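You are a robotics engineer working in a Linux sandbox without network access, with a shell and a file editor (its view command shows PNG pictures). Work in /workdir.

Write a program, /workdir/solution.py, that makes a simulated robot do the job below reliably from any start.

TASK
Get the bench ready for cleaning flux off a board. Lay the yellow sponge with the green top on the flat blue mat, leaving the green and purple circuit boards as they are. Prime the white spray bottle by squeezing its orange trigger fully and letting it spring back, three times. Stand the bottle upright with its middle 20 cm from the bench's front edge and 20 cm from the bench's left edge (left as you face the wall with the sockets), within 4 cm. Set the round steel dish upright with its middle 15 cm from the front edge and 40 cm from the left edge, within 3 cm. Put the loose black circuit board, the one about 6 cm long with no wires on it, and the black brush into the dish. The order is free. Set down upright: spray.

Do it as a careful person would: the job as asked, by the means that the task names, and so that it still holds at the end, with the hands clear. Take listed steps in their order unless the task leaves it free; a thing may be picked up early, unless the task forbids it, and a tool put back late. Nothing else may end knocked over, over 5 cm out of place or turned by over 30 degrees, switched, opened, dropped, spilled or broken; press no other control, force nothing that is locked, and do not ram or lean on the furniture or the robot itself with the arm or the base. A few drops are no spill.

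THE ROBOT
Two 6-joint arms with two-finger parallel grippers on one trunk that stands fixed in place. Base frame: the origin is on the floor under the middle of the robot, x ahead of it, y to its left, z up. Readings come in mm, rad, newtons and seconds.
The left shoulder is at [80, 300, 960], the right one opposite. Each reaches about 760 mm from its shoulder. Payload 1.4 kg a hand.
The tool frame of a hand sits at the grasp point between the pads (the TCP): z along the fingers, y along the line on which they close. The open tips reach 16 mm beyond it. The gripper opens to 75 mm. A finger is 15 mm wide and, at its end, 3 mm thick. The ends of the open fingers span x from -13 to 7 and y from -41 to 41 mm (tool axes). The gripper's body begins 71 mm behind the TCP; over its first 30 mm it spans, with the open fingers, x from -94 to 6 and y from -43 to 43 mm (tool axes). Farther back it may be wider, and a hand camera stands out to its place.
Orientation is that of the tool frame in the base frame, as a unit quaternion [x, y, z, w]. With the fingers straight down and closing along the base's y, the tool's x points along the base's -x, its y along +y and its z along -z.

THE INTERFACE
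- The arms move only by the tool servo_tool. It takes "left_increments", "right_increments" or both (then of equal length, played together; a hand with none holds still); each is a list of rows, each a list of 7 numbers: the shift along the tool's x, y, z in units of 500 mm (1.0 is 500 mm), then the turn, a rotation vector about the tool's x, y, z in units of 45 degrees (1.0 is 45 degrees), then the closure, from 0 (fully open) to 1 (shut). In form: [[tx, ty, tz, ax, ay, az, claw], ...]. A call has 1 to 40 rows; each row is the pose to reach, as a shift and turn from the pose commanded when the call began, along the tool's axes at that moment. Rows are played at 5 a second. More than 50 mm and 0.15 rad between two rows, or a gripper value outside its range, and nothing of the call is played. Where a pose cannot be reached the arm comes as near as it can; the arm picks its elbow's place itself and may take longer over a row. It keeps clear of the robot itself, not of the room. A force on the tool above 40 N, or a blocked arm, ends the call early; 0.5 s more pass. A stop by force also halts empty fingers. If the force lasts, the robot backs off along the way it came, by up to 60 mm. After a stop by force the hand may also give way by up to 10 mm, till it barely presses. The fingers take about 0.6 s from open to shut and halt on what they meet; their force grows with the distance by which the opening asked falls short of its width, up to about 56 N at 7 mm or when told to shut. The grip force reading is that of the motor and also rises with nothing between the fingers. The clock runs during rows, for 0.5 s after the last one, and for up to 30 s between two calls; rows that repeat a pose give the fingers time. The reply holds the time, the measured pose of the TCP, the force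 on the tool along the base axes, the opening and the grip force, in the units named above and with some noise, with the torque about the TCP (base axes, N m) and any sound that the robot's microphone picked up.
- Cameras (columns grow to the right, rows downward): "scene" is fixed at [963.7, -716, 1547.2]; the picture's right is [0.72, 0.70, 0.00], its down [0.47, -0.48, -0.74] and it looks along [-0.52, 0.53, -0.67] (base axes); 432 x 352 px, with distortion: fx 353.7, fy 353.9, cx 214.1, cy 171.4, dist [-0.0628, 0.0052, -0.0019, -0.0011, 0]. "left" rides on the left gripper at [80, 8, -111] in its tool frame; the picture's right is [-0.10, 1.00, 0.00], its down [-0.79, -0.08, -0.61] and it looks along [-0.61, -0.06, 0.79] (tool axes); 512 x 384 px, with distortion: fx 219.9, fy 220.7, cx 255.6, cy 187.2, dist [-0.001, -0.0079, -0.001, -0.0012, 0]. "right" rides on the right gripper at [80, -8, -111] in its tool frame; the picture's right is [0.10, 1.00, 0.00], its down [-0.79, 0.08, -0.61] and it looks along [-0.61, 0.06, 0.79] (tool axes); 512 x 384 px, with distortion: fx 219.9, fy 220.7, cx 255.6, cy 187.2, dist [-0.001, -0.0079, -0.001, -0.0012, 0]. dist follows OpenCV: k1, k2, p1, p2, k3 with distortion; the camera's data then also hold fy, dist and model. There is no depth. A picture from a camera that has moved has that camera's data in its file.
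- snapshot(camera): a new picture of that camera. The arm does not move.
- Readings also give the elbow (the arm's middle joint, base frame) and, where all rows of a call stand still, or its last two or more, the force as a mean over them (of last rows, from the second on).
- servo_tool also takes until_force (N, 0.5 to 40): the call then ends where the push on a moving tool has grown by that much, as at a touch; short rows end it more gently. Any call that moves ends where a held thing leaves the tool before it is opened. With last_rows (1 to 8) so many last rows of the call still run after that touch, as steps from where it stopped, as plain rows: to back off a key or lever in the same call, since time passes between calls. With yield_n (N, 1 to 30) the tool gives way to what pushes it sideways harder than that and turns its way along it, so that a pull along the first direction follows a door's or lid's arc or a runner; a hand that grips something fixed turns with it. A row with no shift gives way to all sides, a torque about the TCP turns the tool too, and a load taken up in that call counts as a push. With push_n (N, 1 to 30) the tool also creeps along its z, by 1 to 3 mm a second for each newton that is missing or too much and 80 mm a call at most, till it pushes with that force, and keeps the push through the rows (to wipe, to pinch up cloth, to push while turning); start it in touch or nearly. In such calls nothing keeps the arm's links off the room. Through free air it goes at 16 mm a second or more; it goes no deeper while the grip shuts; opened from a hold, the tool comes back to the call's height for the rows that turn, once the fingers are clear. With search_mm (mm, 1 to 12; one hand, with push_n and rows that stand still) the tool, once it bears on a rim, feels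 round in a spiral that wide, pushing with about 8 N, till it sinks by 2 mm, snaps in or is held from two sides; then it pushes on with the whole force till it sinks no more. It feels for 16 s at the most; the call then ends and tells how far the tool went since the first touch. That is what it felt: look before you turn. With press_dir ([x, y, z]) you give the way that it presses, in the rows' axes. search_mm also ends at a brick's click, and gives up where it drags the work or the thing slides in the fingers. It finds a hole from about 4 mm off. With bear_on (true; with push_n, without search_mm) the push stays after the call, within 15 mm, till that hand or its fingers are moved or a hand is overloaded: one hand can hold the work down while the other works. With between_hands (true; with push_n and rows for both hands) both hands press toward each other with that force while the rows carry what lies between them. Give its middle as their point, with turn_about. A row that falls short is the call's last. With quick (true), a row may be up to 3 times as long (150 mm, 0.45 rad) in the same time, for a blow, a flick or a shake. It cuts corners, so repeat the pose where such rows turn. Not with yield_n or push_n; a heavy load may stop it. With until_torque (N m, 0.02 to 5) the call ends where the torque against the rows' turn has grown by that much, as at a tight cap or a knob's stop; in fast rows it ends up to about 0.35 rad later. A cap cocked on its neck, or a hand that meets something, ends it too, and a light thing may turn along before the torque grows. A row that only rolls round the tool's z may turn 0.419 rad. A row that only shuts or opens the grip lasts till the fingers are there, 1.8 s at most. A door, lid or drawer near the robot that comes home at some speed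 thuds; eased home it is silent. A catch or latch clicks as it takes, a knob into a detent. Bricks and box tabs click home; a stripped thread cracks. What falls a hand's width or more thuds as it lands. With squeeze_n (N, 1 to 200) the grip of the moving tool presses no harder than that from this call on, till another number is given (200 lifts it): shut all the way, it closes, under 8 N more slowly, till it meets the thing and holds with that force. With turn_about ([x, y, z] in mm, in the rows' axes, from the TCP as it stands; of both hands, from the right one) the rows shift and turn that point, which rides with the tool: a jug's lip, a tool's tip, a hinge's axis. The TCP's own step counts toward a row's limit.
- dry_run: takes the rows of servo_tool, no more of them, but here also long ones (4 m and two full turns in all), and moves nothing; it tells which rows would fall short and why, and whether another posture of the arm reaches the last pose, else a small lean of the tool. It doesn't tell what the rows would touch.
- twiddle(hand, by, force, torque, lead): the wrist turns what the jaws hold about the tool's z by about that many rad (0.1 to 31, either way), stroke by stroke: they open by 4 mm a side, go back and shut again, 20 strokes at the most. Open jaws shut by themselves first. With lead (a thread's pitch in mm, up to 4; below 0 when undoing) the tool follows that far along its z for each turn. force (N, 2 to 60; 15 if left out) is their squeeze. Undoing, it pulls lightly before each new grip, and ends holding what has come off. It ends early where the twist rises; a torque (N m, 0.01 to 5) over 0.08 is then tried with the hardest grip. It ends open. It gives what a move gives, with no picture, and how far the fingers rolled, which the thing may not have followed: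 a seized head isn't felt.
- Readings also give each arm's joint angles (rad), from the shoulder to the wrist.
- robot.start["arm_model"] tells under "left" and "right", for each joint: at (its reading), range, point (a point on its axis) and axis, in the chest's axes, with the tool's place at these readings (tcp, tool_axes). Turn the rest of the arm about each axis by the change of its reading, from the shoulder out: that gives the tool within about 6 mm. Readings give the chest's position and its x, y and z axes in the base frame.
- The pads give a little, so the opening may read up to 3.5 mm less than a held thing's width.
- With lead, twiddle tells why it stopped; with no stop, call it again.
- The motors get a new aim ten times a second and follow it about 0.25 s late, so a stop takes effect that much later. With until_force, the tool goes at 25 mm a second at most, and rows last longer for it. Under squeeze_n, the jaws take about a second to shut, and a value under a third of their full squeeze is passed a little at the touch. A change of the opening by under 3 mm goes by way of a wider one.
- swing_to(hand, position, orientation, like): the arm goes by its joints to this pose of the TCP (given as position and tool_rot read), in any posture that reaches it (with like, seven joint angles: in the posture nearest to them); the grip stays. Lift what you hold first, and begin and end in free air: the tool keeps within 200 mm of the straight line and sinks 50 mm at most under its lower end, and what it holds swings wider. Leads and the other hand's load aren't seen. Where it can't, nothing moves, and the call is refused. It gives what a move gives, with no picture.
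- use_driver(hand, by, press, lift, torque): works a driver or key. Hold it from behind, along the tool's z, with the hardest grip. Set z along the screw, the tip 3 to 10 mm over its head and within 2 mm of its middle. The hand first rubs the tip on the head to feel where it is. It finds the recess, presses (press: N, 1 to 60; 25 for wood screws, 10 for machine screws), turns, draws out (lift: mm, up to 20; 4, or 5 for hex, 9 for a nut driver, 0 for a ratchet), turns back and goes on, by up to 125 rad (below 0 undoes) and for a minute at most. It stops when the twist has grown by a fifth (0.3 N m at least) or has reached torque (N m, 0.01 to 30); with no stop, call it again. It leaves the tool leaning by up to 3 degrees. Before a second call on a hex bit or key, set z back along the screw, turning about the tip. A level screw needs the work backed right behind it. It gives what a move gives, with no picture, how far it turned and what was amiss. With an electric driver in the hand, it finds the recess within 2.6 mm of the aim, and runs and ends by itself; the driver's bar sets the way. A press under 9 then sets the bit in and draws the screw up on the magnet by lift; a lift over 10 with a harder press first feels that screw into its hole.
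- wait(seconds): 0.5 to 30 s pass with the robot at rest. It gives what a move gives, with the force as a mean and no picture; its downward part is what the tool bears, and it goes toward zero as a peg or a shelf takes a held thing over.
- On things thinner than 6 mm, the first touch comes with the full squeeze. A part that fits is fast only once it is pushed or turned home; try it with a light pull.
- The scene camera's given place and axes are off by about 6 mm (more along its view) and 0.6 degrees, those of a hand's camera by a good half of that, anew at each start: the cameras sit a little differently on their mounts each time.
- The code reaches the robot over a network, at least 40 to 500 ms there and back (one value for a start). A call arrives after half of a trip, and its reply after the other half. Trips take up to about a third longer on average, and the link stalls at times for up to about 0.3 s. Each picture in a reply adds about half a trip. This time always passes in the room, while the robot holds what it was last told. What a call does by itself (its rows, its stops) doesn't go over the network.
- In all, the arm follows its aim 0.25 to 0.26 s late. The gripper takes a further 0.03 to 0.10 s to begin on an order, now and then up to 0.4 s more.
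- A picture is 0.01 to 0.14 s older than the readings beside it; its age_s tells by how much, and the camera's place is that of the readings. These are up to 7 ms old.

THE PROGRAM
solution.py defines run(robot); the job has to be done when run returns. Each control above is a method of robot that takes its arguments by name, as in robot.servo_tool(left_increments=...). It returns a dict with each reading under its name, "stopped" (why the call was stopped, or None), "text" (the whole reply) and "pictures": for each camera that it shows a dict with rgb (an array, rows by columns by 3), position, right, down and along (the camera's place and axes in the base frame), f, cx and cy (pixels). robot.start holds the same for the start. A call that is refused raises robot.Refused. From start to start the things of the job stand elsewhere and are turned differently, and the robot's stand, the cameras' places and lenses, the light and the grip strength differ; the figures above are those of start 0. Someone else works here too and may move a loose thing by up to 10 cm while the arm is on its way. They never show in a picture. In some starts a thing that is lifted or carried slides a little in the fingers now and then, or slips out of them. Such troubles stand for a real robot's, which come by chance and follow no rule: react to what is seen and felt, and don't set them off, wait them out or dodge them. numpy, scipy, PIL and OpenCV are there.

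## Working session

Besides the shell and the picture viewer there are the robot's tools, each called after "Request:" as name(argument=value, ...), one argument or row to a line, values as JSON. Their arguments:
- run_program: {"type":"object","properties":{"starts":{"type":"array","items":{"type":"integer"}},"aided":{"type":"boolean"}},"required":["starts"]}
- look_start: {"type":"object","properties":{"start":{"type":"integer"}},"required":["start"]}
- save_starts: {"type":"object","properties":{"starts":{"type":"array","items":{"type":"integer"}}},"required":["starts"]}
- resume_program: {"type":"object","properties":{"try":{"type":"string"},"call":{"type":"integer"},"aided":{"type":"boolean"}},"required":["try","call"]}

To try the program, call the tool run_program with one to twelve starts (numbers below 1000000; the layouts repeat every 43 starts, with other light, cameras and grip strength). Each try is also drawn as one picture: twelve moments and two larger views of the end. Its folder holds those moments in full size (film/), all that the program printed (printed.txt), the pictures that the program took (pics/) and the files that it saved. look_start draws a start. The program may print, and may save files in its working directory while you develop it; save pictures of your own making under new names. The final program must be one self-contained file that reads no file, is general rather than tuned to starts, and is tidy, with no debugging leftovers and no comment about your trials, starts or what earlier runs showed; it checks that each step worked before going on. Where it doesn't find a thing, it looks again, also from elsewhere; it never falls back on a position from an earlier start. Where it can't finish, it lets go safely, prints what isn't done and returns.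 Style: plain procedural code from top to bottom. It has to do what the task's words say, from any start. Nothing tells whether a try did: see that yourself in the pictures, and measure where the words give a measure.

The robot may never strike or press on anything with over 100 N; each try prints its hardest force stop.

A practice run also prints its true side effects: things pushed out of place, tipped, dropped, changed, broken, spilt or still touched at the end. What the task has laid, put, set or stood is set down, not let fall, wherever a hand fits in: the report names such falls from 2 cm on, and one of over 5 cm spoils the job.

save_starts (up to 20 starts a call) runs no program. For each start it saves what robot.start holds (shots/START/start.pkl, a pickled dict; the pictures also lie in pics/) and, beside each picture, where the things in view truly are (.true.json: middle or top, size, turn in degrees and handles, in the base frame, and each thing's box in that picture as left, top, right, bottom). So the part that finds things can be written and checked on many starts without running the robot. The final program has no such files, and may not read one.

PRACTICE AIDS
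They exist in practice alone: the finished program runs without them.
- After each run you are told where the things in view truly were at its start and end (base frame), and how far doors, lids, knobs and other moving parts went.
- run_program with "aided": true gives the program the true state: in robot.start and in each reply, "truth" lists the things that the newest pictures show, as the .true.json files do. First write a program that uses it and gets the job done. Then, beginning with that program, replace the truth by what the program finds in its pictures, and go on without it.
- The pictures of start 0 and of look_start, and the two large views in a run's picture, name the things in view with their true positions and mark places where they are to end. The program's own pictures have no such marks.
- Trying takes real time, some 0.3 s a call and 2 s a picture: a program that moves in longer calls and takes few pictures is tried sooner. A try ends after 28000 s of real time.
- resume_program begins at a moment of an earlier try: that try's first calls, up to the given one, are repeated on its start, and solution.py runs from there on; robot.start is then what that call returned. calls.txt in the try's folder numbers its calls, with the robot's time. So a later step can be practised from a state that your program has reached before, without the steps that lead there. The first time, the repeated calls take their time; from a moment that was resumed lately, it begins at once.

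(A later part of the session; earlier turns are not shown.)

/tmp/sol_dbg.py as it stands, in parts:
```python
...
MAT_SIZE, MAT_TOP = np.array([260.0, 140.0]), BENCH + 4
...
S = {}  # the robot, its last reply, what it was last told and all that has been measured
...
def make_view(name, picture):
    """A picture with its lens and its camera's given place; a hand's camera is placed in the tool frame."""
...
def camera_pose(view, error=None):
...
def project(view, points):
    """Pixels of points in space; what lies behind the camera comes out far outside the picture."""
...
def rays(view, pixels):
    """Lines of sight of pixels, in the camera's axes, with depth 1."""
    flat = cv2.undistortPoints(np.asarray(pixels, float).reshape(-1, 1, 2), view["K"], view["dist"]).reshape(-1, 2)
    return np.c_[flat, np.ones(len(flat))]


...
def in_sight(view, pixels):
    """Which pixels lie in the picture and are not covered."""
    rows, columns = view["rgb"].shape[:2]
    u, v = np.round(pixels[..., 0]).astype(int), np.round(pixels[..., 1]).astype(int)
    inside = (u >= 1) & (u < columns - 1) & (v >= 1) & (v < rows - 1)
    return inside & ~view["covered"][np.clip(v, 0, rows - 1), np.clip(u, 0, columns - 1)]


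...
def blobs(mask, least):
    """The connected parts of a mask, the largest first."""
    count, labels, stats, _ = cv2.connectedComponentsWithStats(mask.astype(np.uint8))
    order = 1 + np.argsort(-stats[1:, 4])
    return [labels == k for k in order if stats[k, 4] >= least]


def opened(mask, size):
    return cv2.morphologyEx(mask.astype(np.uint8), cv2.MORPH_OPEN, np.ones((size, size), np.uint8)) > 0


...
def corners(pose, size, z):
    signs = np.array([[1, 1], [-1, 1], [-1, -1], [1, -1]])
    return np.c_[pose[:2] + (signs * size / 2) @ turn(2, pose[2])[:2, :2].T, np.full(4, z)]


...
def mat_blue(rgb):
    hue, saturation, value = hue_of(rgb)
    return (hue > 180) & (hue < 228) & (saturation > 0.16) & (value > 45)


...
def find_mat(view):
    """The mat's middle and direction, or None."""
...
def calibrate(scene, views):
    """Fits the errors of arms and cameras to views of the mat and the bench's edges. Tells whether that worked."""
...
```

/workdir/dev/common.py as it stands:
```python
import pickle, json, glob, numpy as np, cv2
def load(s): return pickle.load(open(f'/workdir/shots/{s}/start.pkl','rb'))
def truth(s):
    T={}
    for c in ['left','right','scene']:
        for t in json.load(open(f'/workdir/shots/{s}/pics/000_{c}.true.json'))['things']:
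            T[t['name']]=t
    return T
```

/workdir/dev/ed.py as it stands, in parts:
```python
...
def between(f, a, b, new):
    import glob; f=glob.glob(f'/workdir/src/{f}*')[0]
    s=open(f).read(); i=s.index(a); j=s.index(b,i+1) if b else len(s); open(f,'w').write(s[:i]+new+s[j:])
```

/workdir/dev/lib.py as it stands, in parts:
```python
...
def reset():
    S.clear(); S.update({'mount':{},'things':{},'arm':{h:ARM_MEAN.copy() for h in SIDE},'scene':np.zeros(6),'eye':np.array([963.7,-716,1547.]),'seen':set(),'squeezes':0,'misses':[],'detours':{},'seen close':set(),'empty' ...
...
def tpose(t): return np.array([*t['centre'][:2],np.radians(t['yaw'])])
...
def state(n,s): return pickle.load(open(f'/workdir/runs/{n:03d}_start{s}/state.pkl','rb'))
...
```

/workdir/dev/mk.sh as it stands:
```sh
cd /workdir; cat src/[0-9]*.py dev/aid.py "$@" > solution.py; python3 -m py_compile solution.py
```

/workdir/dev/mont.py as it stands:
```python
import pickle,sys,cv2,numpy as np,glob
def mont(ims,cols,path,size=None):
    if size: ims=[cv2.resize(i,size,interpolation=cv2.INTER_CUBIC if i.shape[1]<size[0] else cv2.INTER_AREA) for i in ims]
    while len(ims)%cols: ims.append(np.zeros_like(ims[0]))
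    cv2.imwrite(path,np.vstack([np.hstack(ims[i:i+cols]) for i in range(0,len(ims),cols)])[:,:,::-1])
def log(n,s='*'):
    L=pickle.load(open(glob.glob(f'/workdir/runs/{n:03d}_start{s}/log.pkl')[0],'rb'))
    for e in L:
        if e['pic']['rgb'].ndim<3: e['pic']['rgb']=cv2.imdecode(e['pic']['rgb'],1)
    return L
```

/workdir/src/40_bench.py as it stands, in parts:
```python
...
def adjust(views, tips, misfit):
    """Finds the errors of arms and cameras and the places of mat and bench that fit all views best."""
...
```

```bash
cd /workdir; cat src/80_do* src/90_main*; cat dev/aid.py; cat dev/ed.py
```

```text
# ---------------------------------------------------------------- handling

SQUEEZE = {"sponge": 3.5, "board": 30, "brush": 35, "dish": 200, "bottle": 200}
RELEASE = {"sponge": 11, "board": 12, "brush": 12, "dish": 20, "bottle": 50}  # how much wider than the thing the fingers open
WEIGHT = {"bottle": 1.0, "dish": 0.65}


def lag(hand):
    """How far the hand is from where it is aimed."""
    return hand_pose(hand)[0] - aimed(hand)[0]


def grip_pose(name, grip):
    return hand_at(grip, as_held(grip, S["things"][name]), surface(name))


def look_again(name, hand, views):
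    """Measures a thing from the hand that stands before it. Tells whether it is still where it was."""
    before = S["things"][name]
    views.append(look(hand))
    if name == "bottle":
        across = np.cross(aimed(hand)[1][:, 2], UP)
        pose, score = fit_bottle(views, before, across / np.linalg.norm(across))
        report("fit", pose - before, score)  # debug
        if score > 0.5:
            keep(name, pose, views[-1])
            return apart(pose, before) < 25
    if not spot_in(name, views[-1]):
        report("not seen", name)  # debug
        S["doubt"].add(name)
        return False
    report("hover", name, S["things"][name] - before)  # debug
    return name != "bottle" and apart(S["things"][name], before) < 20


def reach_for(name, hand, grip):
    """Puts the open fingers round a thing, looking at it on the way. If that fails, takes them away again and tells so."""
    views = []
    for view in close_views(name, S["things"][name], 2, hand) if name == "bottle" else []:
        if spot_in(name, view):
            views.append(view)
            break
    p, R = grip_pose(name, grip)
    q, room = solve(hand, p + way_out(name, R), R)
    if room < 0 or clearance(hand, q) < 0 or not (park(other_hand(hand)) and travel(hand, q)):
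        return False
    for share, step in ((0.6, 12), (0, 7)):
        S["tag"] = f"hover {share} {name}"  # debug
        if not look_again(name, hand, views):
            break
        room, gap = reach_room(hand, name, grip, as_held(grip, S["things"][name]), surface(name), grip["opening"])
        if room < -1 or gap < -3:
            report("no room", room, gap)  # debug
            break
        p, R = grip_pose(name, grip)
        if share == 0:
            set_grip(hand, grip["opening"], 1)
        if not straight(hand, p + share * way_out(name, R), R, step) or np.linalg.norm(lag(hand)) > 20:
            report("blocked", lag(hand))  # debug
            break
        settle(hand, 1.5, 3 if share else 2)
        if np.linalg.norm(lag(hand)) > 7:
            report("blocked", lag(hand))  # debug
            break
        if share == 0:
            return True
    back_out(name, hand, aimed(hand)[0] - p)
    return False


def centre_on_bottle(hand, grip):
    """Goes with the bottle's neck between the open fingers, until it leans on neither of them."""
    for _ in range(4):
        pose, score = refit_bottle(look(hand), S["things"]["bottle"])
        if score < 0.55:
            return
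        note("bottle", pose)
        (p, R), (now_p, now_R) = hand_at(grip, pose), hand_pose(hand)
        report("centre", (p - now_p) @ R, Rotation.from_matrix(R.T @ now_R).magnitude(), score)  # debug
        askew = Rotation.from_matrix(R.T @ now_R).magnitude() > 0.25 and solve(hand, p, R)[1] > 0
        if abs((p - now_p) @ R[:, 1]) < 2.5 and np.linalg.norm(p - now_p) < 5 and not askew:
            return
        straight(hand, p, R if askew else aimed(hand)[1], 4)
        settle(hand, 1.5, 2)


def let_go(name, hand, grip):
    """Hands a thing's weight over to what it stands on, opens the fingers and takes them away."""
    if S[hand]["load"]:
        follow(hand, [S[hand]["aim"]] * 6, load=0.0)
    open_to(hand, min(grip["width"] + RELEASE[name], grip["opening"]))
    report("opened", lag(hand), S["reply"][hand + "_force"])  # debug
    if name == "bottle" and grip["opening"] < 60:  # round the neck, the fingers first have to get clear of the head above them
        p, R = aimed(hand)
        straight(hand, p - 10 * UP - 7 * R[:, 2], R, 5)
        centre_on_bottle(hand, dict(grip, p=grip["p"] - 10 * UP - 7 * grip["R"][:, 2]))
    back_out(name, hand)


def back_out(name, hand, already=0.0):
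    """Takes the open fingers away from a thing and opens them fully."""
    p, R = aimed(hand)
    straight(hand, p + way_out(name, R) - already, R, 12)
    set_grip(hand, OPEN, 1)
    swing(hand, S[hand]["aim"])


def holds(hand, grip):
    """Whether the fingers stand as far apart as the thing makes them; a sponge gives a good deal."""
    least = 36 if grip["width"] > 60 else max(grip["width"] - 6, 1)
    return least < S["reply"][hand + "_grip_width"] < grip["width"] + 6


def held_pose(hand, grip):
    """Where the thing in the hand is."""
    p, R = hand_pose(hand)
    turned = R @ grip["R"].T
    yaw = np.arctan2(turned[1, 0], turned[0, 0])
    return np.r_[(p - turn(2, yaw) @ grip["p"])[:2], yaw]


def carry(hand, grip, poses, heights):
    """Lifts the held thing and takes it along a path, a stretch at a time. Tells whether it arrived."""
    q = solve(hand, *hand_at(grip, poses, heights))[0]
    stops = not straight(hand, *hand_at(grip, poses[0], heights[0]), 8)
    report("  lifted", lag(hand), S["reply"][hand + "_force"])  # debug
    for first in range(1, len(q), 8):
        if holds(hand, grip):
            settle(hand, 5, 3)
        if stops > 2 or not holds(hand, grip) or np.linalg.norm(lag(hand)) > 20:
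            return False
        stretch = list(q[first:first + 8])
        stops += not follow(hand, stretch + stretch[-1:])
        carried()  # debug
    if holds(hand, grip):
        settle(hand, 3, 2)
    return holds(hand, grip) and np.linalg.norm((held_pose(hand, grip) - poses[-1])[:2]) < 25


def over_dish(hand, goal):
    """The goal, put right by a last look at the dish; or None if the dish is not there."""
    before = S["things"]["dish"]
    if not (spot_in("dish", look(hand), within=21) or spot_in("dish", look("scene"))):
        return None
    moved = (S["things"]["dish"] - before) * [1, 1, 0]
    report("dish", moved)  # debug
    return goal + moved if np.linalg.norm(moved) < 25 else None


def lower(name, hand, grip, pose, level):
    """Lowers the held thing until the surface bears it. Tells whether its way down was free."""
    p, R = hand_at(grip, pose, level)
    straight(hand, np.r_[p[:2], aimed(hand)[0][2]], R, 8)
    straight(hand, p + (9 + HANG.get(name, 0)) * UP, R, 8)
    report("above", lag(hand), S["reply"][hand + "_force"])  # debug
    if name in IN_DISH and lag(hand)[2] > 14:
        return False
    settle(hand, 2, 3)
    report("settled", lag(hand), S["reply"][hand + "_force"])  # debug
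    straight(hand, p - (0 if name in HANG else 3) * UP, R, 4)
    report("down", lag(hand), S["reply"][hand + "_force"])  # debug
    return True


def shift(move):
    """Picks a thing up and sets it down as planned; where it can't go there, puts it back. Tells whether it got there."""
    name, hand, grip, goal = move["name"], move["hand"], move["grip"], move["goal"]
    report("move", name, hand, S["things"][name], goal, move["cost"], np.arccos(-grip["R"][2, 2]), grip["width"], move["path"][1].max())  # debug
    if not reach_for(name, hand, grip):
        return False
    start, level = as_held(grip, S["things"][name]), surface(name)
    path = carry_path(hand, name, grip, start, goal)
    if path is not None:
        set_grip(hand, 0, 2, squeeze_n=SQUEEZE[name])
    report("grip", path is not None, S["reply"][hand + "_grip_width"], S["reply"][hand + "_gripper_force"], lag(hand))  # debug
    if path is None or not holds(hand, grip):
        open_to(hand, grip["opening"])
        back_out(name, hand)
        return False
    if name in WEIGHT:
        S[hand]["load at"] = load_point(grip)
        follow(hand, [S[hand]["aim"]] * 6, load=WEIGHT[name])
        report("  borne", lag(hand), S["reply"][hand + "_force"])  # debug
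    arrived = carry(hand, grip, *path)
    report("carried", arrived, S["reply"][hand + "_grip_width"], lag(hand))  # debug
    S["tag"] = "held " + name  # debug
    if arrived and name in IN_DISH and move["level"] > 0:
        goal = over_dish(hand, goal)
    else:  # debug
        look(hand)  # debug
    arrived = arrived and goal is not None and lower(name, hand, grip, goal, move["level"])
    if not arrived and holds(hand, grip):
        here = np.linalg.norm((path[0] - held_pose(hand, grip)) * [1, 1, 0], axis=1).argmin()
        back = carry(hand, grip, path[0][here::-1], path[1][here::-1])
        if holds(hand, grip):
            lower(name, hand, grip, start if back else held_pose(hand, grip), level)
    note(name, held_pose(hand, grip))
    let_go(name, hand, grip)
    S["tag"] = "left " + name  # debug
    if name in ("sponge", "dish"):
        spot_in(name, look(hand), within=30)
    else:  # debug
        look(hand)  # debug
    return arrived


def prime(hand, grip):
    """Squeezes the trigger to its stop and lets it come back, until three strokes are counted. Tells whether they are."""
    report("prime", hand, np.arccos(-grip["R"][2, 2]))  # debug
    if not reach_for("bottle", hand, grip):
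        return False
    S["tag"] = "priming"  # debug
    look(hand)  # debug
    while S["squeezes"] < 3:
        squeezed = set_grip(hand, 0, 5, squeeze_n=32)
        report("trigger", squeezed, S["reply"][hand + "_gripper_force"], trig(), lag(hand))  # debug
        set_grip(hand, min(squeezed + 7, OPEN), 1)
        pushes_back = S["reply"][hand + "_gripper_force"] > 1.5
        report("  half", S["reply"][hand + "_grip_width"], S["reply"][hand + "_gripper_force"], trig())  # debug
        set_grip(hand, OPEN, 5)
        centre_on_bottle(hand, grip)
        report("  open", trig())  # debug
        if not (43 < squeezed < 55 and pushes_back):
            break
        S["squeezes"] += 1
    back_out("bottle", hand)
    S["seen close"].discard("bottle")
    return S["squeezes"] >= 3


# ---------------------------------------------------------------- the job

ROUNDS = 20
JOBS = {"sponge": "laying the sponge on the mat", "bottle": "standing the bottle at its place", "priming": "priming the bottle",
        "dish": "setting the dish at its place", "board": "putting the board into the dish", "brush": "putting the brush into the dish"}


def glance():
    """Parks the arms and notes what the scene camera shows outside the dish. Gives the picture."""
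    for hand in SIDE:
        park(hand)
    S["tag"] = "review"  # debug
    view, settled = look("scene"), contents()
    S["seen"], mat = set(), find_mat(view)
    if mat is not None and np.linalg.norm((mat - S["mat"])[:2]) > 10:
        report("mat", mat - S["mat"])  # debug
        for name in {"green", "purple"} & set(S["things"]):
            note(name, S["things"][name] + (mat - S["mat"]) * [1, 1, 0])
        S["mat"] = mat
    if "sponge" in S["things"] and on_mat(S["things"]["sponge"], -30):  # its green top could pass for a board's
        settled += [name for name in ("green", "purple") if name in S["things"]]
    for name in HIDDEN_BY:
        if name not in settled:
            spot_in(name, view, True)
    check()  # debug
    S["tag"] = "search"  # debug
    if "bottle" not in S["seen"]:
        search("bottle")
    return view


def review():
    """Finds all things anew, with the hands' cameras where the scene camera does not show them."""
    seen_close = set(S["seen close"])
    view = glance()
    for name in sorted((S["doubt"] | (seen_close - S["seen close"])) & S["seen"] & set(MOVABLE)):
        report("confirm", name)  # debug
        confirm(name)
    S["doubt"] = set()
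    if ("dish" in S["seen"] or search("dish")) and not S["seen"] >= set(IN_DISH):
        S["tag"] = "inside"  # debug
        look_into_dish()
    S["tag"] = "search"  # debug
    for name in HIDDEN_BY:
        if name not in S["seen"] and name not in HANG and (name in MOVABLE or name not in S["things"]):
            report("search", name)  # debug
            if not (in_dish(name) and spot_in(name, view, True)):
                search(name)


def finished(job):
    if job == "priming":
        return S["squeezes"] >= 3
    if job not in S["seen"]:
        return False
    pose = S["things"][job]
    if job in IN_DISH:
        return in_dish(job)
    if job == "sponge":
        boards = [name for name in ("green", "purple") if name in S["things"]]
        return on_mat(pose, 4) and all(outside(spread_out(job, pose, 0.0), S["things"][name], SHAPES[name][0]).min() > -5 for name in boards)
    middle = pose[:2] + middle_ahead(job) * heading(pose[2])[:2]
    return np.linalg.norm(middle - goal_spot(job)[:2]) < (26 if job == "bottle" else 23 if contents() else 18)


def attempt(job, loose, last_resort):
    """Makes one move toward a job, for which the loose things may be shifted. Tells whether there was one to make."""
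    name = "bottle" if job == "priming" else job
    needed = {name, *{"sponge": ["green", "purple"], "board": ["dish"], "brush": ["dish"]}.get(job, [])}
    if name not in S["seen"] or not needed <= set(S["things"]):
        return False
    if job == "priming":
        cost, hand, grip = min([(taking_cost(name, hand, grip), hand, grip) for hand in SIDE for grip in trigger_grips()], key=lambda c: c[0])
        if cost < 4:
            if not prime(hand, grip):
                S["misses"].append((name, hand, grip["R"]))
            return True
        if not last_resort:
            return False
    move = next_move(name, loose)
    if not move:
        return False
    S["urgent"] = job if move["name"] != name else None
    if not shift(move):
        S["misses"].append((move["name"], move["hand"], move["grip"]["R"]))
    return True


def get_bearings():
    """Finds the mat and the bench, and measures the errors of arms and cameras. Tells whether that worked."""
    spot_in("bottle", make_view("scene", S["robot"].start["pictures"]["scene"]), True)
    for hand in ("right", "left"):
        park(hand)
    for seed in range(4):
        view = look("scene")
        mat = find_mat(view)
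        front = None if mat is None else find_front(view, mat)
        if front is None:
            continue
        S["mat"], S["bench"] = mat, front
        glance()
        S["tag"] = "cal"  # debug
        if survey(seed):
            S["seen close"], S["calibrated"] = set(), True
            return True
    return False


def run(robot):
    begin(robot)
    if not get_bearings():
        print("Nothing is done: the mat and the bench's edges could not be made out.")
        return
    for tries_left in range(ROUNDS, -1, -1):
        review()
        jobs = sorted([job for job in JOBS if not finished(job)], key=lambda job: job != S["urgent"])
        unfinished = [name for name in MOVABLE if name in jobs]
        if not (tries_left and (any(attempt(job, unfinished, False) for job in jobs) or any(attempt(job, MOVABLE, True) for job in jobs))):
            break
    for hand in SIDE:
        park(hand)
    print("Not done: " + "; ".join(JOBS[job] for job in jobs) + "." if jobs else "All done.")
    final()  # debug


import pickle
np.set_printoptions(precision=1, suppress=True, linewidth=200)
LOG = []
TRUE = {}
NAMES = {"bottle": "flux remover spray", "dish": "parts dish", "board": "spare controller board", "brush": "flux brush", "sponge": "sponge"}
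def look(name):
    r = S["robot"].snapshot(camera=name)
    v = make_view(name, r["pictures"][name])
    TRUE.clear(); TRUE.update({t["name"]: t for t in r.get("truth") or []})
    LOG.append(dict(tag=S.get("tag"), pic=dict(r["pictures"][name], rgb=cv2.imencode(".png", r["pictures"][name]["rgb"])[1]), name=name, truth=r.get("truth"), reply={k: x for k, x in S["reply"].items() if k not in ("pictures", "text")},
                    state={k: pickle.loads(pickle.dumps(S[k])) for k in ("arm", "scene", "mount", "things", "mat", "bench", "left", "right", "seen", "squeezes") if k in S}))
    return v
def trig():
    return [t["now"] for t in S["reply"].get("truth") or [] if "trigger" in t["name"]]
def report(*a):
    line = " ".join(f"{x:.2f}" if isinstance(x, float) else str(np.array(x)) if isinstance(x, list) else str(x) for x in a)
    open("trace.txt", "a").write(f"{S['reply']['t']:.0f} {line}\n")
def check():
    out = []
    for n, k in NAMES.items():
        if n not in S["seen"]: out.append(n + " unseen")
        if k in TRUE and n in S["things"]:
            t = TRUE[k]; c = np.array(t["centre"][:2]); a = np.radians(t.get("yaw", 0))
            if n == "bottle": c = c + 10 * heading(a)[:2]
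            out.append(f"{n} {(S['things'][n][:2] - c).round()} z{t['centre'][2]:.0f} t{t.get('tilt')}")
    report("check", " | ".join(out))
_run = run
def run(robot):
    try:
        _run(robot)
    finally:
        pickle.dump(LOG, open("log.pkl", "wb"))
        pickle.dump({k: S[k] for k in S if k not in ("robot", "reply", "debug views")}, open("state.pkl", "wb"))
_follow = follow
def follow(hand, path, **options):
    before = joints(hand); a0 = S[hand]["aim"]
    ok = _follow(hand, path, **options)
    st = S[hand]
    open("joints.txt", "a").write(f"{S['reply']['t']:.1f} {hand[0]} n{len(path)} " + " ".join(str((1000 * x).round().astype(int).tolist()).replace(" ", "") for x in (st["aim"], st["aim"] - a0, joints(hand) - before, joints(hand) - st["aim"], st["lead"], st["trim"])) + f" {lag(hand).round(1).tolist()}\n".replace(", ", ","))
    return ok
def carried():
    T = {t["name"]: t for t in S["reply"].get("truth") or []}
    hand = "left" if S["left"]["grip"] > 0.5 else "right"
    out = [f"{n} {np.array(T[k]['centre']).round()} y{T[k].get('yaw')} t{T[k].get('tilt')}" for n, k in NAMES.items() if k in T and np.linalg.norm((T[k]["centre"] - hand_pose(hand)[0])[:2]) < 80]
    report("  seg", lag(hand), S["reply"][hand + "_grip_width"], hand_pose(hand)[0].round(), *out)
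def final():
    S["tag"] = "final"; look("scene"); report("final", S["squeezes"])
def sub(f, a, b, n=1):
    import glob; f=glob.glob(f'/workdir/src/{f}*')[0]
    s=open(f).read(); assert s.count(a)>=1, (f,a); assert n==0 or s.count(a)==n,(f,a,s.count(a)); open(f,'w').write(s.replace(a,b))
def between(f, a, b, new):
    import glob; f=glob.glob(f'/workdir/src/{f}*')[0]
    s=open(f).read(); i=s.index(a); j=s.index(b,i+1) if b else len(s); open(f,'w').write(s[:i]+new+s[j:])
```

```bash
cd /workdir; ls runs | awk -F_ '{print $1}' | uniq -c | tail -15; nproc; cat > dev/k1.py <<'EOF'
from lib import *
import io,contextlib
from multiprocessing import Pool
def one(a):
    n,s=a
    try:
        L=log(n,s);st=state(n,s)
    except Exception as e: return f'{a} {e}'
    reset();S['mount']=st['mount'];S['reply']=L[0]['reply'];S['calibrated']=False
    cal=[e for e in L if e['tag']=='cal']
    S['things']=cal[0]['state']['things']
    vs=[]
    for e in cal:
        S['reply']=e['reply'];vs.append(make_view(e['name'],e['pic']))
    S['mat']=cal[0]['state']['mat'].copy();S['bench']=cal[0]['state']['bench'].copy();m0=S['mat'].copy()
    t=time.time()
    with contextlib.redirect_stdout(io.StringIO()): ok=calibrate(vs[-1],vs[:-1])
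    sc=vs[-1];m=find_mat(sc)
    T={t['name']:t for e in L[:40] for t in (e['truth'] or [])}
    tm=tpose(T['blue heat-proof board'])
    return f"{a} {ok} {time.time()-t:.1f}s raw-true {(m0-tm)[:2].round()} scene-S {(m-S['mat'])[:2].round(1)} S-true {(S['mat']-tm)[:2].round(1)} guides {[len(g) for g in sc['guides']]} patch {'patch' in sc}"
runs=[]
for d in sorted(glob.glob('/workdir/runs/02[1236]_start*')):
    b=d.split('/')[-1];runs.append((int(b[:3]),int(b.split('start')[1])))
with Pool(4) as p:
    for r in p.imap(one,runs): print(r,flush=True)
EOF
cd dev; timeout 550 python3 k1.py
```

```text
      1 012
     12 013
      6 014
      1 015
      6 016
      8 017
      1 018
      1 019
      1 020
     12 021
     12 022
     12 023
      1 024
      1 025
     10 026
2
(21, 1) True 17.3s raw-true [-5. -9.] scene-S [ 0.1 -0.4] S-true [-1.1 -1.6] guides [12, 12, 12, 12, 21, 17] patch True
(21, 15) True 17.1s raw-true [ 3. -1.] scene-S [ 0.2 -0.2] S-true [6.8 1.2] guides [12, 12, 12, 12, 19, 19] patch True
(21, 16) True 19.7s raw-true [ 1. -1.] scene-S [-0.4 -1. ] S-true [-1.8  3.9] guides [12, 12, 12, 12, 24, 19] patch True
(21, 22) True 20.3s raw-true [-10.  11.] scene-S [-1.4 -2. ] S-true [-2.6  6. ] guides [12, 12, 12, 12, 22, 21] patch True
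(21, 26) True 16.4s raw-true [ 7. 20.] scene-S [-0.3 -0.3] S-true [-0.7  2.3] guides [12, 12, 12, 12, 23, 14] patch True
(21, 3) True 18.6s raw-true [-0. 12.] scene-S [ 0.1 -1.3] S-true [1.9 2.3] guides [12, 12, 12, 12, 24, 20] patch True
(21, 4) True 15.9s raw-true [10. -6.] scene-S [-0.5 -0.4] S-true [10.5 -0.6] guides [12, 12, 12, 12, 20, 19] patch True
(21, 5) True 16.0s raw-true [-5.  2.] scene-S [ 0.1 -0.1] S-true [-1.1  4.1] guides [12, 12, 12, 12, 20, 14] patch True
(21, 6) True 16.7s raw-true [-2. -5.] scene-S [-0.2 -0.6] S-true [ 9.2 -4.4] guides [12, 12, 12, 12, 17, 22] patch True
(21, 67) True 18.4s raw-true [  0. -21.] scene-S [-0.1 -1.6] S-true [-3.9 -0.4] guides [12, 12, 12, 12, 23, 20] patch True
(21, 68) True 15.8s raw-true [8. 3.] scene-S [ 0.1 -0.8] S-true [4.9 0.8] guides [12, 12, 12, 12, 22, 22] patch True
(21, 9) True 20.0s raw-true [-15.  13.] scene-S [-0.4 -0.2] S-true [-0.6  4.2] guides [12, 12, 12, 12, 21, 19] patch True
(22, 14) True 21.5s raw-true [-5. -2.] scene-S [0.  0.1] S-true [-5.   3.9] guides [12, 12, 12, 12, 10, 21] patch True
(22, 17) True 18.3s raw-true [-8. 16.] scene-S [ 0.2 -1.2] S-true [0.8 3.2] guides [12, 12, 12, 12, 20, 19] patch True
(22, 18) True 21.8s raw-true [-1.  7.] scene-S [0.  0.9] S-true [8.5 2.2] guides [12, 12, 12, 12, 17, 6] patch True
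(22, 19) True 22.7s raw-true [ 6. -9.] scene-S [0.4 0.4] S-true [ 6.6 -0.4] guides [12, 12, 12, 12, 19, 17] patch True
(22, 20) True 22.7s raw-true [4. 2.] scene-S [-0.1  0.3] S-true [0.1 0.7] guides [12, 12, 12, 12, 19, 21] patch True
(22, 21) True 20.8s raw-true [ -9. -12.] scene-S [-0.7 -0.7] S-true [8.7 2.7] guides [12, 12, 12, 12, 23, 24] patch True
(22, 23) True 18.6s raw-true [-1. -7.] scene-S [0.1 0.5] S-true [1.9 0.5] guides [12, 12, 12, 12, 16, 16] patch True
(22, 25) True 16.5s raw-true [-2.  5.] scene-S [-0.5  1.3] S-true [-1.5 -0.3] guides [12, 12, 12, 12, 18, 10] patch True
(22, 27) True 15.7s raw-true [7. 0.] scene-S [-0.4  0.3] S-true [6.4 1.7] guides [12, 12, 12, 12, 20, 19] patch True
(22, 28) True 18.3s raw-true [ 5. 10.] scene-S [0.7 0.6] S-true [3.3 3.4] guides [12, 12, 12, 12, 15, 17] patch True
(22, 29) True 18.2s raw-true [ -3. -13.] scene-S [-0.6  0.8] S-true [ 1.6 -0.8] guides [12, 12, 12, 12, 15, 18] patch True
(22, 7) True 20.7s raw-true [2. 9.] scene-S [-1.3  0.1] S-true [3.3 2.9] guides [12, 12, 12, 12, 20, 24] patch True
(23, 100) True 18.5s raw-true [-2. -2.] scene-S [0.5 1. ] S-true [-8.5  0. ] guides [12, 12, 12, 12, 11, 13] patch False
(23, 111) True 17.7s raw-true [-11. -13.] scene-S [-0.5 -1. ] S-true [-1.5 -3. ] guides [12, 12, 12, 12, 21, 19] patch True
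(23, 131) True 18.7s raw-true [-17.  -7.] scene-S [-0.3 -0.8] S-true [-8.7 -0.2] guides [12, 12, 12, 12, 24, 17] patch True
(23, 150) True 18.1s raw-true [13. -3.] scene-S [-0.1  0.8] S-true [8.1 1.2] guides [12, 12, 12, 12, 20, 24] patch True
(23, 177) True 14.0s raw-true [-2. -2.] scene-S [-1.1 -1. ] S-true [3.1 2. ] guides [12, 12, 12, 12, 19, 20] patch True
(23, 193) True 13.4s raw-true [  5. -10.] scene-S [0.2 0.6] S-true [ 6.8 -1.6] guides [12, 12, 12, 12, 11, 15] patch True
(23, 223) True 15.5s raw-true [-3. -1.] scene-S [ 0.3 -0.8] S-true [-1.3  2.2] guides [12, 12, 12, 12, 19, 14] patch True
(23, 235) True 13.8s raw-true [ 2. -6.] scene-S [-0.5  0.9] S-true [0.5 0.1] guides [12, 12, 12, 12, 19, 18] patch True
(23, 269) True 14.4s raw-true [-4.  6.] scene-S [0.9 0.4] S-true [1.1 2.6] guides [11, 11, 12, 12, 18, 13] patch False
(23, 283) True 14.5s raw-true [ 6. -3.] scene-S [-0.1  1.2] S-true [ 2.1 -1.2] guides [12, 12, 12, 12, 18, 17] patch True
(23, 310) True 17.1s raw-true [-11.   5.] scene-S [-0.3 -0.4] S-true [-2.7  3.4] guides [12, 12, 12, 12, 13, 19] patch True
(23, 327) True 16.0s raw-true [-5. -2.] scene-S [ 0.2 -0. ] S-true [-3.2  1. ] guides [12, 12, 12, 12, 24, 17] patch True
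(26, 108) True 17.1s raw-true [ 4. 13.] scene-S [ 0.1 -0. ] S-true [0.9 4. ] guides [12, 12, 12, 12, 22, 21] patch True
(26, 269) True 16.6s raw-true [-4.  6.] scene-S [0.7 0.4] S-true [1.3 2.6] guides [11, 11, 12, 12, 18, 14] patch False
(26, 48) True 15.3s raw-true [  1. -14.] scene-S [ 0.2 -1.3] S-true [-0.2 -0.7] guides [12, 12, 12, 12, 14, 17] patch True
(26, 50) True 12.5s raw-true [ 4. 18.] scene-S [-0.1 15. ] S-true [ 1.1 -2. ] guides [12, 0, 12, 0, 17, 0] patch False
(26, 54) True 13.0s raw-true [2. 0.] scene-S [ 0.7 -0.6] S-true [ 3.3 -0.4] guides [12, 12, 12, 12, 20, 18] patch True
(26, 55) True 15.8s raw-true [-11. -11.] scene-S [ 0.7 -1.2] S-true [ 1.3 -4.8] guides [12, 12, 12, 12, 21, 16] patch True
(26, 57) True 17.6s raw-true [ -0. -25.] scene-S [0.  0.4] S-true [-5.  -0.4] guides [12, 12, 12, 12, 13, 22] patch True
(26, 61) True 15.3s raw-true [-1.  9.] scene-S [0.2 0.1] S-true [6.4 5.3] guides [12, 12, 12, 12, 19, 18] patch True
(26, 65) True 12.3s raw-true [7. 3.] scene-S [-0.  -1.3] S-true [2.  1.3] guides [12, 12, 12, 12, 23, 19] patch True
(26, 66) True 10.4s raw-true [7. 2.] scene-S [0.1 1.4] S-true [3.9 4.6] guides [12, 12, 12, 12, 23, 24] patch True
```

```bash
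cd /workdir/dev; python3 - <<'EOF'
from ed import *
between('40','    views = [scene] + views\n    whole = []','    adjust(whole, tips, patch_misfit)','''    mat, whole = corners(S["mat"], MAT_SIZE, MAT_TOP), [scene]
    scene["patch"] = rays(scene, project(scene, mat))  # the mat's place is so far the one that this camera gave
    for view in views:
        view["place"], view["axes"] = camera_pose(view)
        outline = project(view, mat)
        near = cv2.fillPoly(np.zeros(view["rgb"].shape[:2], np.uint8), [np.round(outline).astype(np.int32)], 1) > 0
        parts = [blob for blob in blobs(opened(mat_blue(view["rgb"]), 3), near.sum() / 3) if (blob & near).any()]
        if parts and in_sight(view, outline).all():
            view["patch"] = rays(view, np.argwhere(parts[0])[:, ::-1])
            whole.append(view)
    views = [scene] + views
''')
EOF
sed -n '/^def calibrate/,/^def survey_poses/p' ../src/40_bench.py; sed -i 's/Pool(4)/Pool(2)/' k1.py; timeout 570 python3 k1.py
```

```text
def calibrate(scene, views):
    """Fits the errors of arms and cameras to views of the mat and the bench's edges. Tells whether that worked."""
    tips = {hand: find_fingertips([view for view in views if view["name"] == hand]) for hand in SIDE}
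    mat, whole = corners(S["mat"], MAT_SIZE, MAT_TOP), [scene]
    scene["patch"] = rays(scene, project(scene, mat))  # the mat's place is so far the one that this camera gave
    for view in views:
        view["place"], view["axes"] = camera_pose(view)
        outline = project(view, mat)
        near = cv2.fillPoly(np.zeros(view["rgb"].shape[:2], np.uint8), [np.round(outline).astype(np.int32)], 1) > 0
        parts = [blob for blob in blobs(opened(mat_blue(view["rgb"]), 3), near.sum() / 3) if (blob & near).any()]
        if parts and in_sight(view, outline).all():
            view["patch"] = rays(view, np.argwhere(parts[0])[:, ::-1])
            whole.append(view)
    views = [scene] + views
    adjust(whole, tips, patch_misfit)
    for reach, edges in ((8, 5), (4, 5), (3, 6)):
        if edges == 6:
            corner = find_corner(views)
            if corner is None:
                return False
            S["bench"] = corner
        for view in views:
            view["place"], view["axes"] = camera_pose(view)
            view["guides"] = trace_guides(view, min(reach, 4) if view is scene else reach)[:edges]
        adjust(views, tips, guide_misfit)
    for hand in SIDE:
        off = np.concatenate([guide_misfit(v, v["place"], v["axes"], S["mat"], S["bench"]) for v in views if v["name"] == hand])
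        report("calibration", hand, len(off), np.median(np.abs(off)).round(2), np.percentile(np.abs(off), 90).round(2))  # debug
        if len(off) < 120 or np.median(np.abs(off)) > 0.8:
            return False
    return True


def survey_poses(hand, blank, seed):
(21, 1) True 8.3s raw-true [-5. -9.] scene-S [ 0.1 -0.4] S-true [-1.1 -1.6] guides [12, 12, 12, 12, 21, 17] patch True
(21, 15) True 8.0s raw-true [ 3. -1.] scene-S [ 0.2 -0.2] S-true [6.8 1.2] guides [12, 12, 12, 12, 19, 19] patch True
(21, 16) True 9.9s raw-true [ 1. -1.] scene-S [-0.4 -1. ] S-true [-1.8  3.9] guides [12, 12, 12, 12, 24, 19] patch True
(21, 22) True 8.5s raw-true [-10.  11.] scene-S [-1.4 -2. ] S-true [-2.6  6. ] guides [12, 12, 12, 12, 22, 21] patch True
(21, 26) True 7.7s raw-true [ 7. 20.] scene-S [-0.3 -0.3] S-true [-0.7  2.3] guides [12, 12, 12, 12, 23, 14] patch True
(21, 3) True 9.7s raw-true [-0. 12.] scene-S [ 0.1 -1.3] S-true [1.9 2.3] guides [12, 12, 12, 12, 24, 20] patch True
(21, 4) True 9.8s raw-true [10. -6.] scene-S [-0.5 -0.4] S-true [10.5 -0.6] guides [12, 12, 12, 12, 20, 19] patch True
(21, 5) True 9.8s raw-true [-5.  2.] scene-S [ 0.1 -0.1] S-true [-1.1  4.1] guides [12, 12, 12, 12, 20, 14] patch True
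(21, 6) True 7.3s raw-true [-2. -5.] scene-S [-0.2 -0.6] S-true [ 9.2 -4.4] guides [12, 12, 12, 12, 17, 22] patch True
(21, 67) True 7.6s raw-true [  0. -21.] scene-S [-0.1 -1.6] S-true [-3.9 -0.4] guides [12, 12, 12, 12, 23, 20] patch True
(21, 68) True 6.8s raw-true [8. 3.] scene-S [ 0.1 -0.8] S-true [4.9 0.8] guides [12, 12, 12, 12, 22, 22] patch True
(21, 9) True 9.3s raw-true [-15.  13.] scene-S [-0.4 -0.2] S-true [-0.6  4.2] guides [12, 12, 12, 12, 21, 19] patch True
(22, 14) True 8.4s raw-true [-5. -2.] scene-S [0.  0.1] S-true [-5.   3.9] guides [12, 12, 12, 12, 10, 21] patch True
(22, 17) True 6.8s raw-true [-8. 16.] scene-S [ 0.2 -1.3] S-true [0.8 3.3] guides [12, 12, 12, 12, 20, 19] patch True
(22, 18) True 8.5s raw-true [-1.  7.] scene-S [-0.   0.9] S-true [8.7 1.9] guides [12, 12, 12, 12, 18, 11] patch True
(22, 19) True 8.3s raw-true [ 6. -9.] scene-S [0.4 0.4] S-true [ 6.6 -0.4] guides [12, 12, 12, 12, 19, 17] patch True
(22, 20) True 8.9s raw-true [4. 2.] scene-S [-0.1  0.3] S-true [0.1 0.7] guides [12, 12, 12, 12, 19, 21] patch True
(22, 21) True 9.7s raw-true [ -9. -12.] scene-S [-0.7 -0.7] S-true [8.7 2.7] guides [12, 12, 12, 12, 23, 24] patch True
(22, 23) True 8.3s raw-true [-1. -7.] scene-S [0.1 0.5] S-true [1.9 0.5] guides [12, 12, 12, 12, 16, 16] patch True
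(22, 25) True 6.7s raw-true [-2.  5.] scene-S [-0.5  1.3] S-true [-1.5 -0.3] guides [12, 12, 12, 12, 19, 10] patch True
(22, 27) True 6.7s raw-true [7. 0.] scene-S [-0.4  0.3] S-true [6.4 1.7] guides [12, 12, 12, 12, 20, 19] patch True
(22, 28) True 7.8s raw-true [ 5. 10.] scene-S [0.7 0.6] S-true [3.3 3.4] guides [12, 12, 12, 12, 15, 17] patch True
(22, 29) True 8.5s raw-true [ -3. -13.] scene-S [-0.6  0.8] S-true [ 1.6 -0.8] guides [12, 12, 12, 12, 15, 18] patch True
(22, 7) True 9.9s raw-true [2. 9.] scene-S [-1.3  0.1] S-true [3.3 2.9] guides [12, 12, 12, 12, 20, 24] patch True
(23, 100) True 9.3s raw-true [-2. -2.] scene-S [0.5 1. ] S-true [-8.5  0. ] guides [12, 12, 12, 12, 11, 13] patch True
(23, 111) True 7.7s raw-true [-11. -13.] scene-S [-0.5 -1. ] S-true [-1.5 -3. ] guides [12, 12, 12, 12, 21, 19] patch True
(23, 131) True 8.0s raw-true [-17.  -7.] scene-S [-0.3 -0.8] S-true [-8.7 -0.2] guides [12, 12, 12, 12, 24, 17] patch True
(23, 150) True 9.0s raw-true [13. -3.] scene-S [-0.1  0.8] S-true [8.1 1.2] guides [12, 12, 12, 12, 20, 24] patch True
(23, 177) True 6.5s raw-true [-2. -2.] scene-S [-1.1 -1. ] S-true [3.1 2. ] guides [12, 12, 12, 12, 19, 20] patch True
(23, 193) True 6.5s raw-true [  5. -10.] scene-S [0.2 0.6] S-true [ 6.8 -1.6] guides [12, 12, 12, 12, 11, 15] patch True
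(23, 223) True 7.6s raw-true [-3. -1.] scene-S [ 0.3 -0.8] S-true [-1.3  2.2] guides [12, 12, 12, 12, 19, 14] patch True
(23, 235) True 7.0s raw-true [ 2. -6.] scene-S [-0.5  0.9] S-true [0.5 0.1] guides [12, 12, 12, 12, 19, 18] patch True
(23, 269) True 7.1s raw-true [-4.  6.] scene-S [0.8 0.5] S-true [1.2 2.5] guides [11, 11, 12, 12, 18, 14] patch True
(23, 283) True 6.6s raw-true [ 6. -3.] scene-S [0.  1.2] S-true [ 2.  -1.2] guides [12, 12, 12, 12, 18, 17] patch True
(23, 310) True 8.0s raw-true [-11.   5.] scene-S [-0.3 -0.4] S-true [-2.7  3.4] guides [12, 12, 12, 12, 13, 19] patch True
(23, 327) True 7.9s raw-true [-5. -2.] scene-S [ 0.1 -0. ] S-true [-3.1  1. ] guides [12, 12, 12, 12, 24, 17] patch True
(26, 108) True 8.2s raw-true [ 4. 13.] scene-S [ 0.1 -0. ] S-true [0.9 4. ] guides [12, 12, 12, 12, 22, 21] patch True
(26, 269) True 7.3s raw-true [-4.  6.] scene-S [0.6 0.3] S-true [1.4 2.7] guides [11, 11, 12, 12, 17, 14] patch True
(26, 48) True 8.6s raw-true [  1. -14.] scene-S [ 0.1 -1.3] S-true [-0.1 -0.7] guides [12, 12, 12, 12, 14, 17] patch True
(26, 50) True 7.7s raw-true [ 4. 18.] scene-S [0.6 1.4] S-true [2.4 5.6] guides [12, 11, 12, 12, 17, 4] patch True
(26, 54) True 8.3s raw-true [2. 0.] scene-S [ 0.7 -0.6] S-true [ 3.3 -0.4] guides [12, 12, 12, 12, 20, 18] patch True
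(26, 55) True 8.5s raw-true [-11. -11.] scene-S [ 0.6 -1.3] S-true [ 1.4 -4.7] guides [12, 12, 12, 12, 21, 17] patch True
(26, 57) True 9.3s raw-true [ -0. -25.] scene-S [0.  0.4] S-true [-5.  -0.4] guides [12, 12, 12, 12, 13, 22] patch True
(26, 61) True 8.7s raw-true [-1.  9.] scene-S [0.2 0.1] S-true [6.4 5.3] guides [12, 12, 12, 12, 19, 18] patch True
(26, 65) True 9.3s raw-true [7. 3.] scene-S [-0.  -1.3] S-true [2.  1.3] guides [12, 12, 12, 12, 23, 19] patch True
(26, 66) True 10.1s raw-true [7. 2.] scene-S [0.1 1.4] S-true [3.9 4.6] guides [12, 12, 12, 12, 23, 24] patch True
```

```bash
cd /workdir; sh dev/mk.sh; cat dev/an.sh
```

```text
# anomalies of a run
for d in /workdir/runs/$(printf %03d $1)_start*; do
echo "== ${d##*start}: $(grep -E ' (move|prime) ' $d/trace.txt | awk '{printf "%s ", ($2=="move")?$3:"prime"}')| strokes $(grep -c ' trigger .*\[20' $d/trace.txt)/$(grep -c ' trigger ' $d/trace.txt)"
grep -E 'stopped|not seen|blocked|no room|carried False|grip False|confirm|search|slow| mat ' $d/trace.txt | cut -c1-110
python3 - $d <<'P'
import sys,re,numpy as np
for l in open(sys.argv[1]+'/trace.txt'):
    m=re.match(r'\d+ (hover \w+|fit|dish) \[(.*?)\]',l)
    if m and np.hypot(*np.array(m.group(2).split(),float)[:2])>12: print(l.strip()[:100])
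P
done
```

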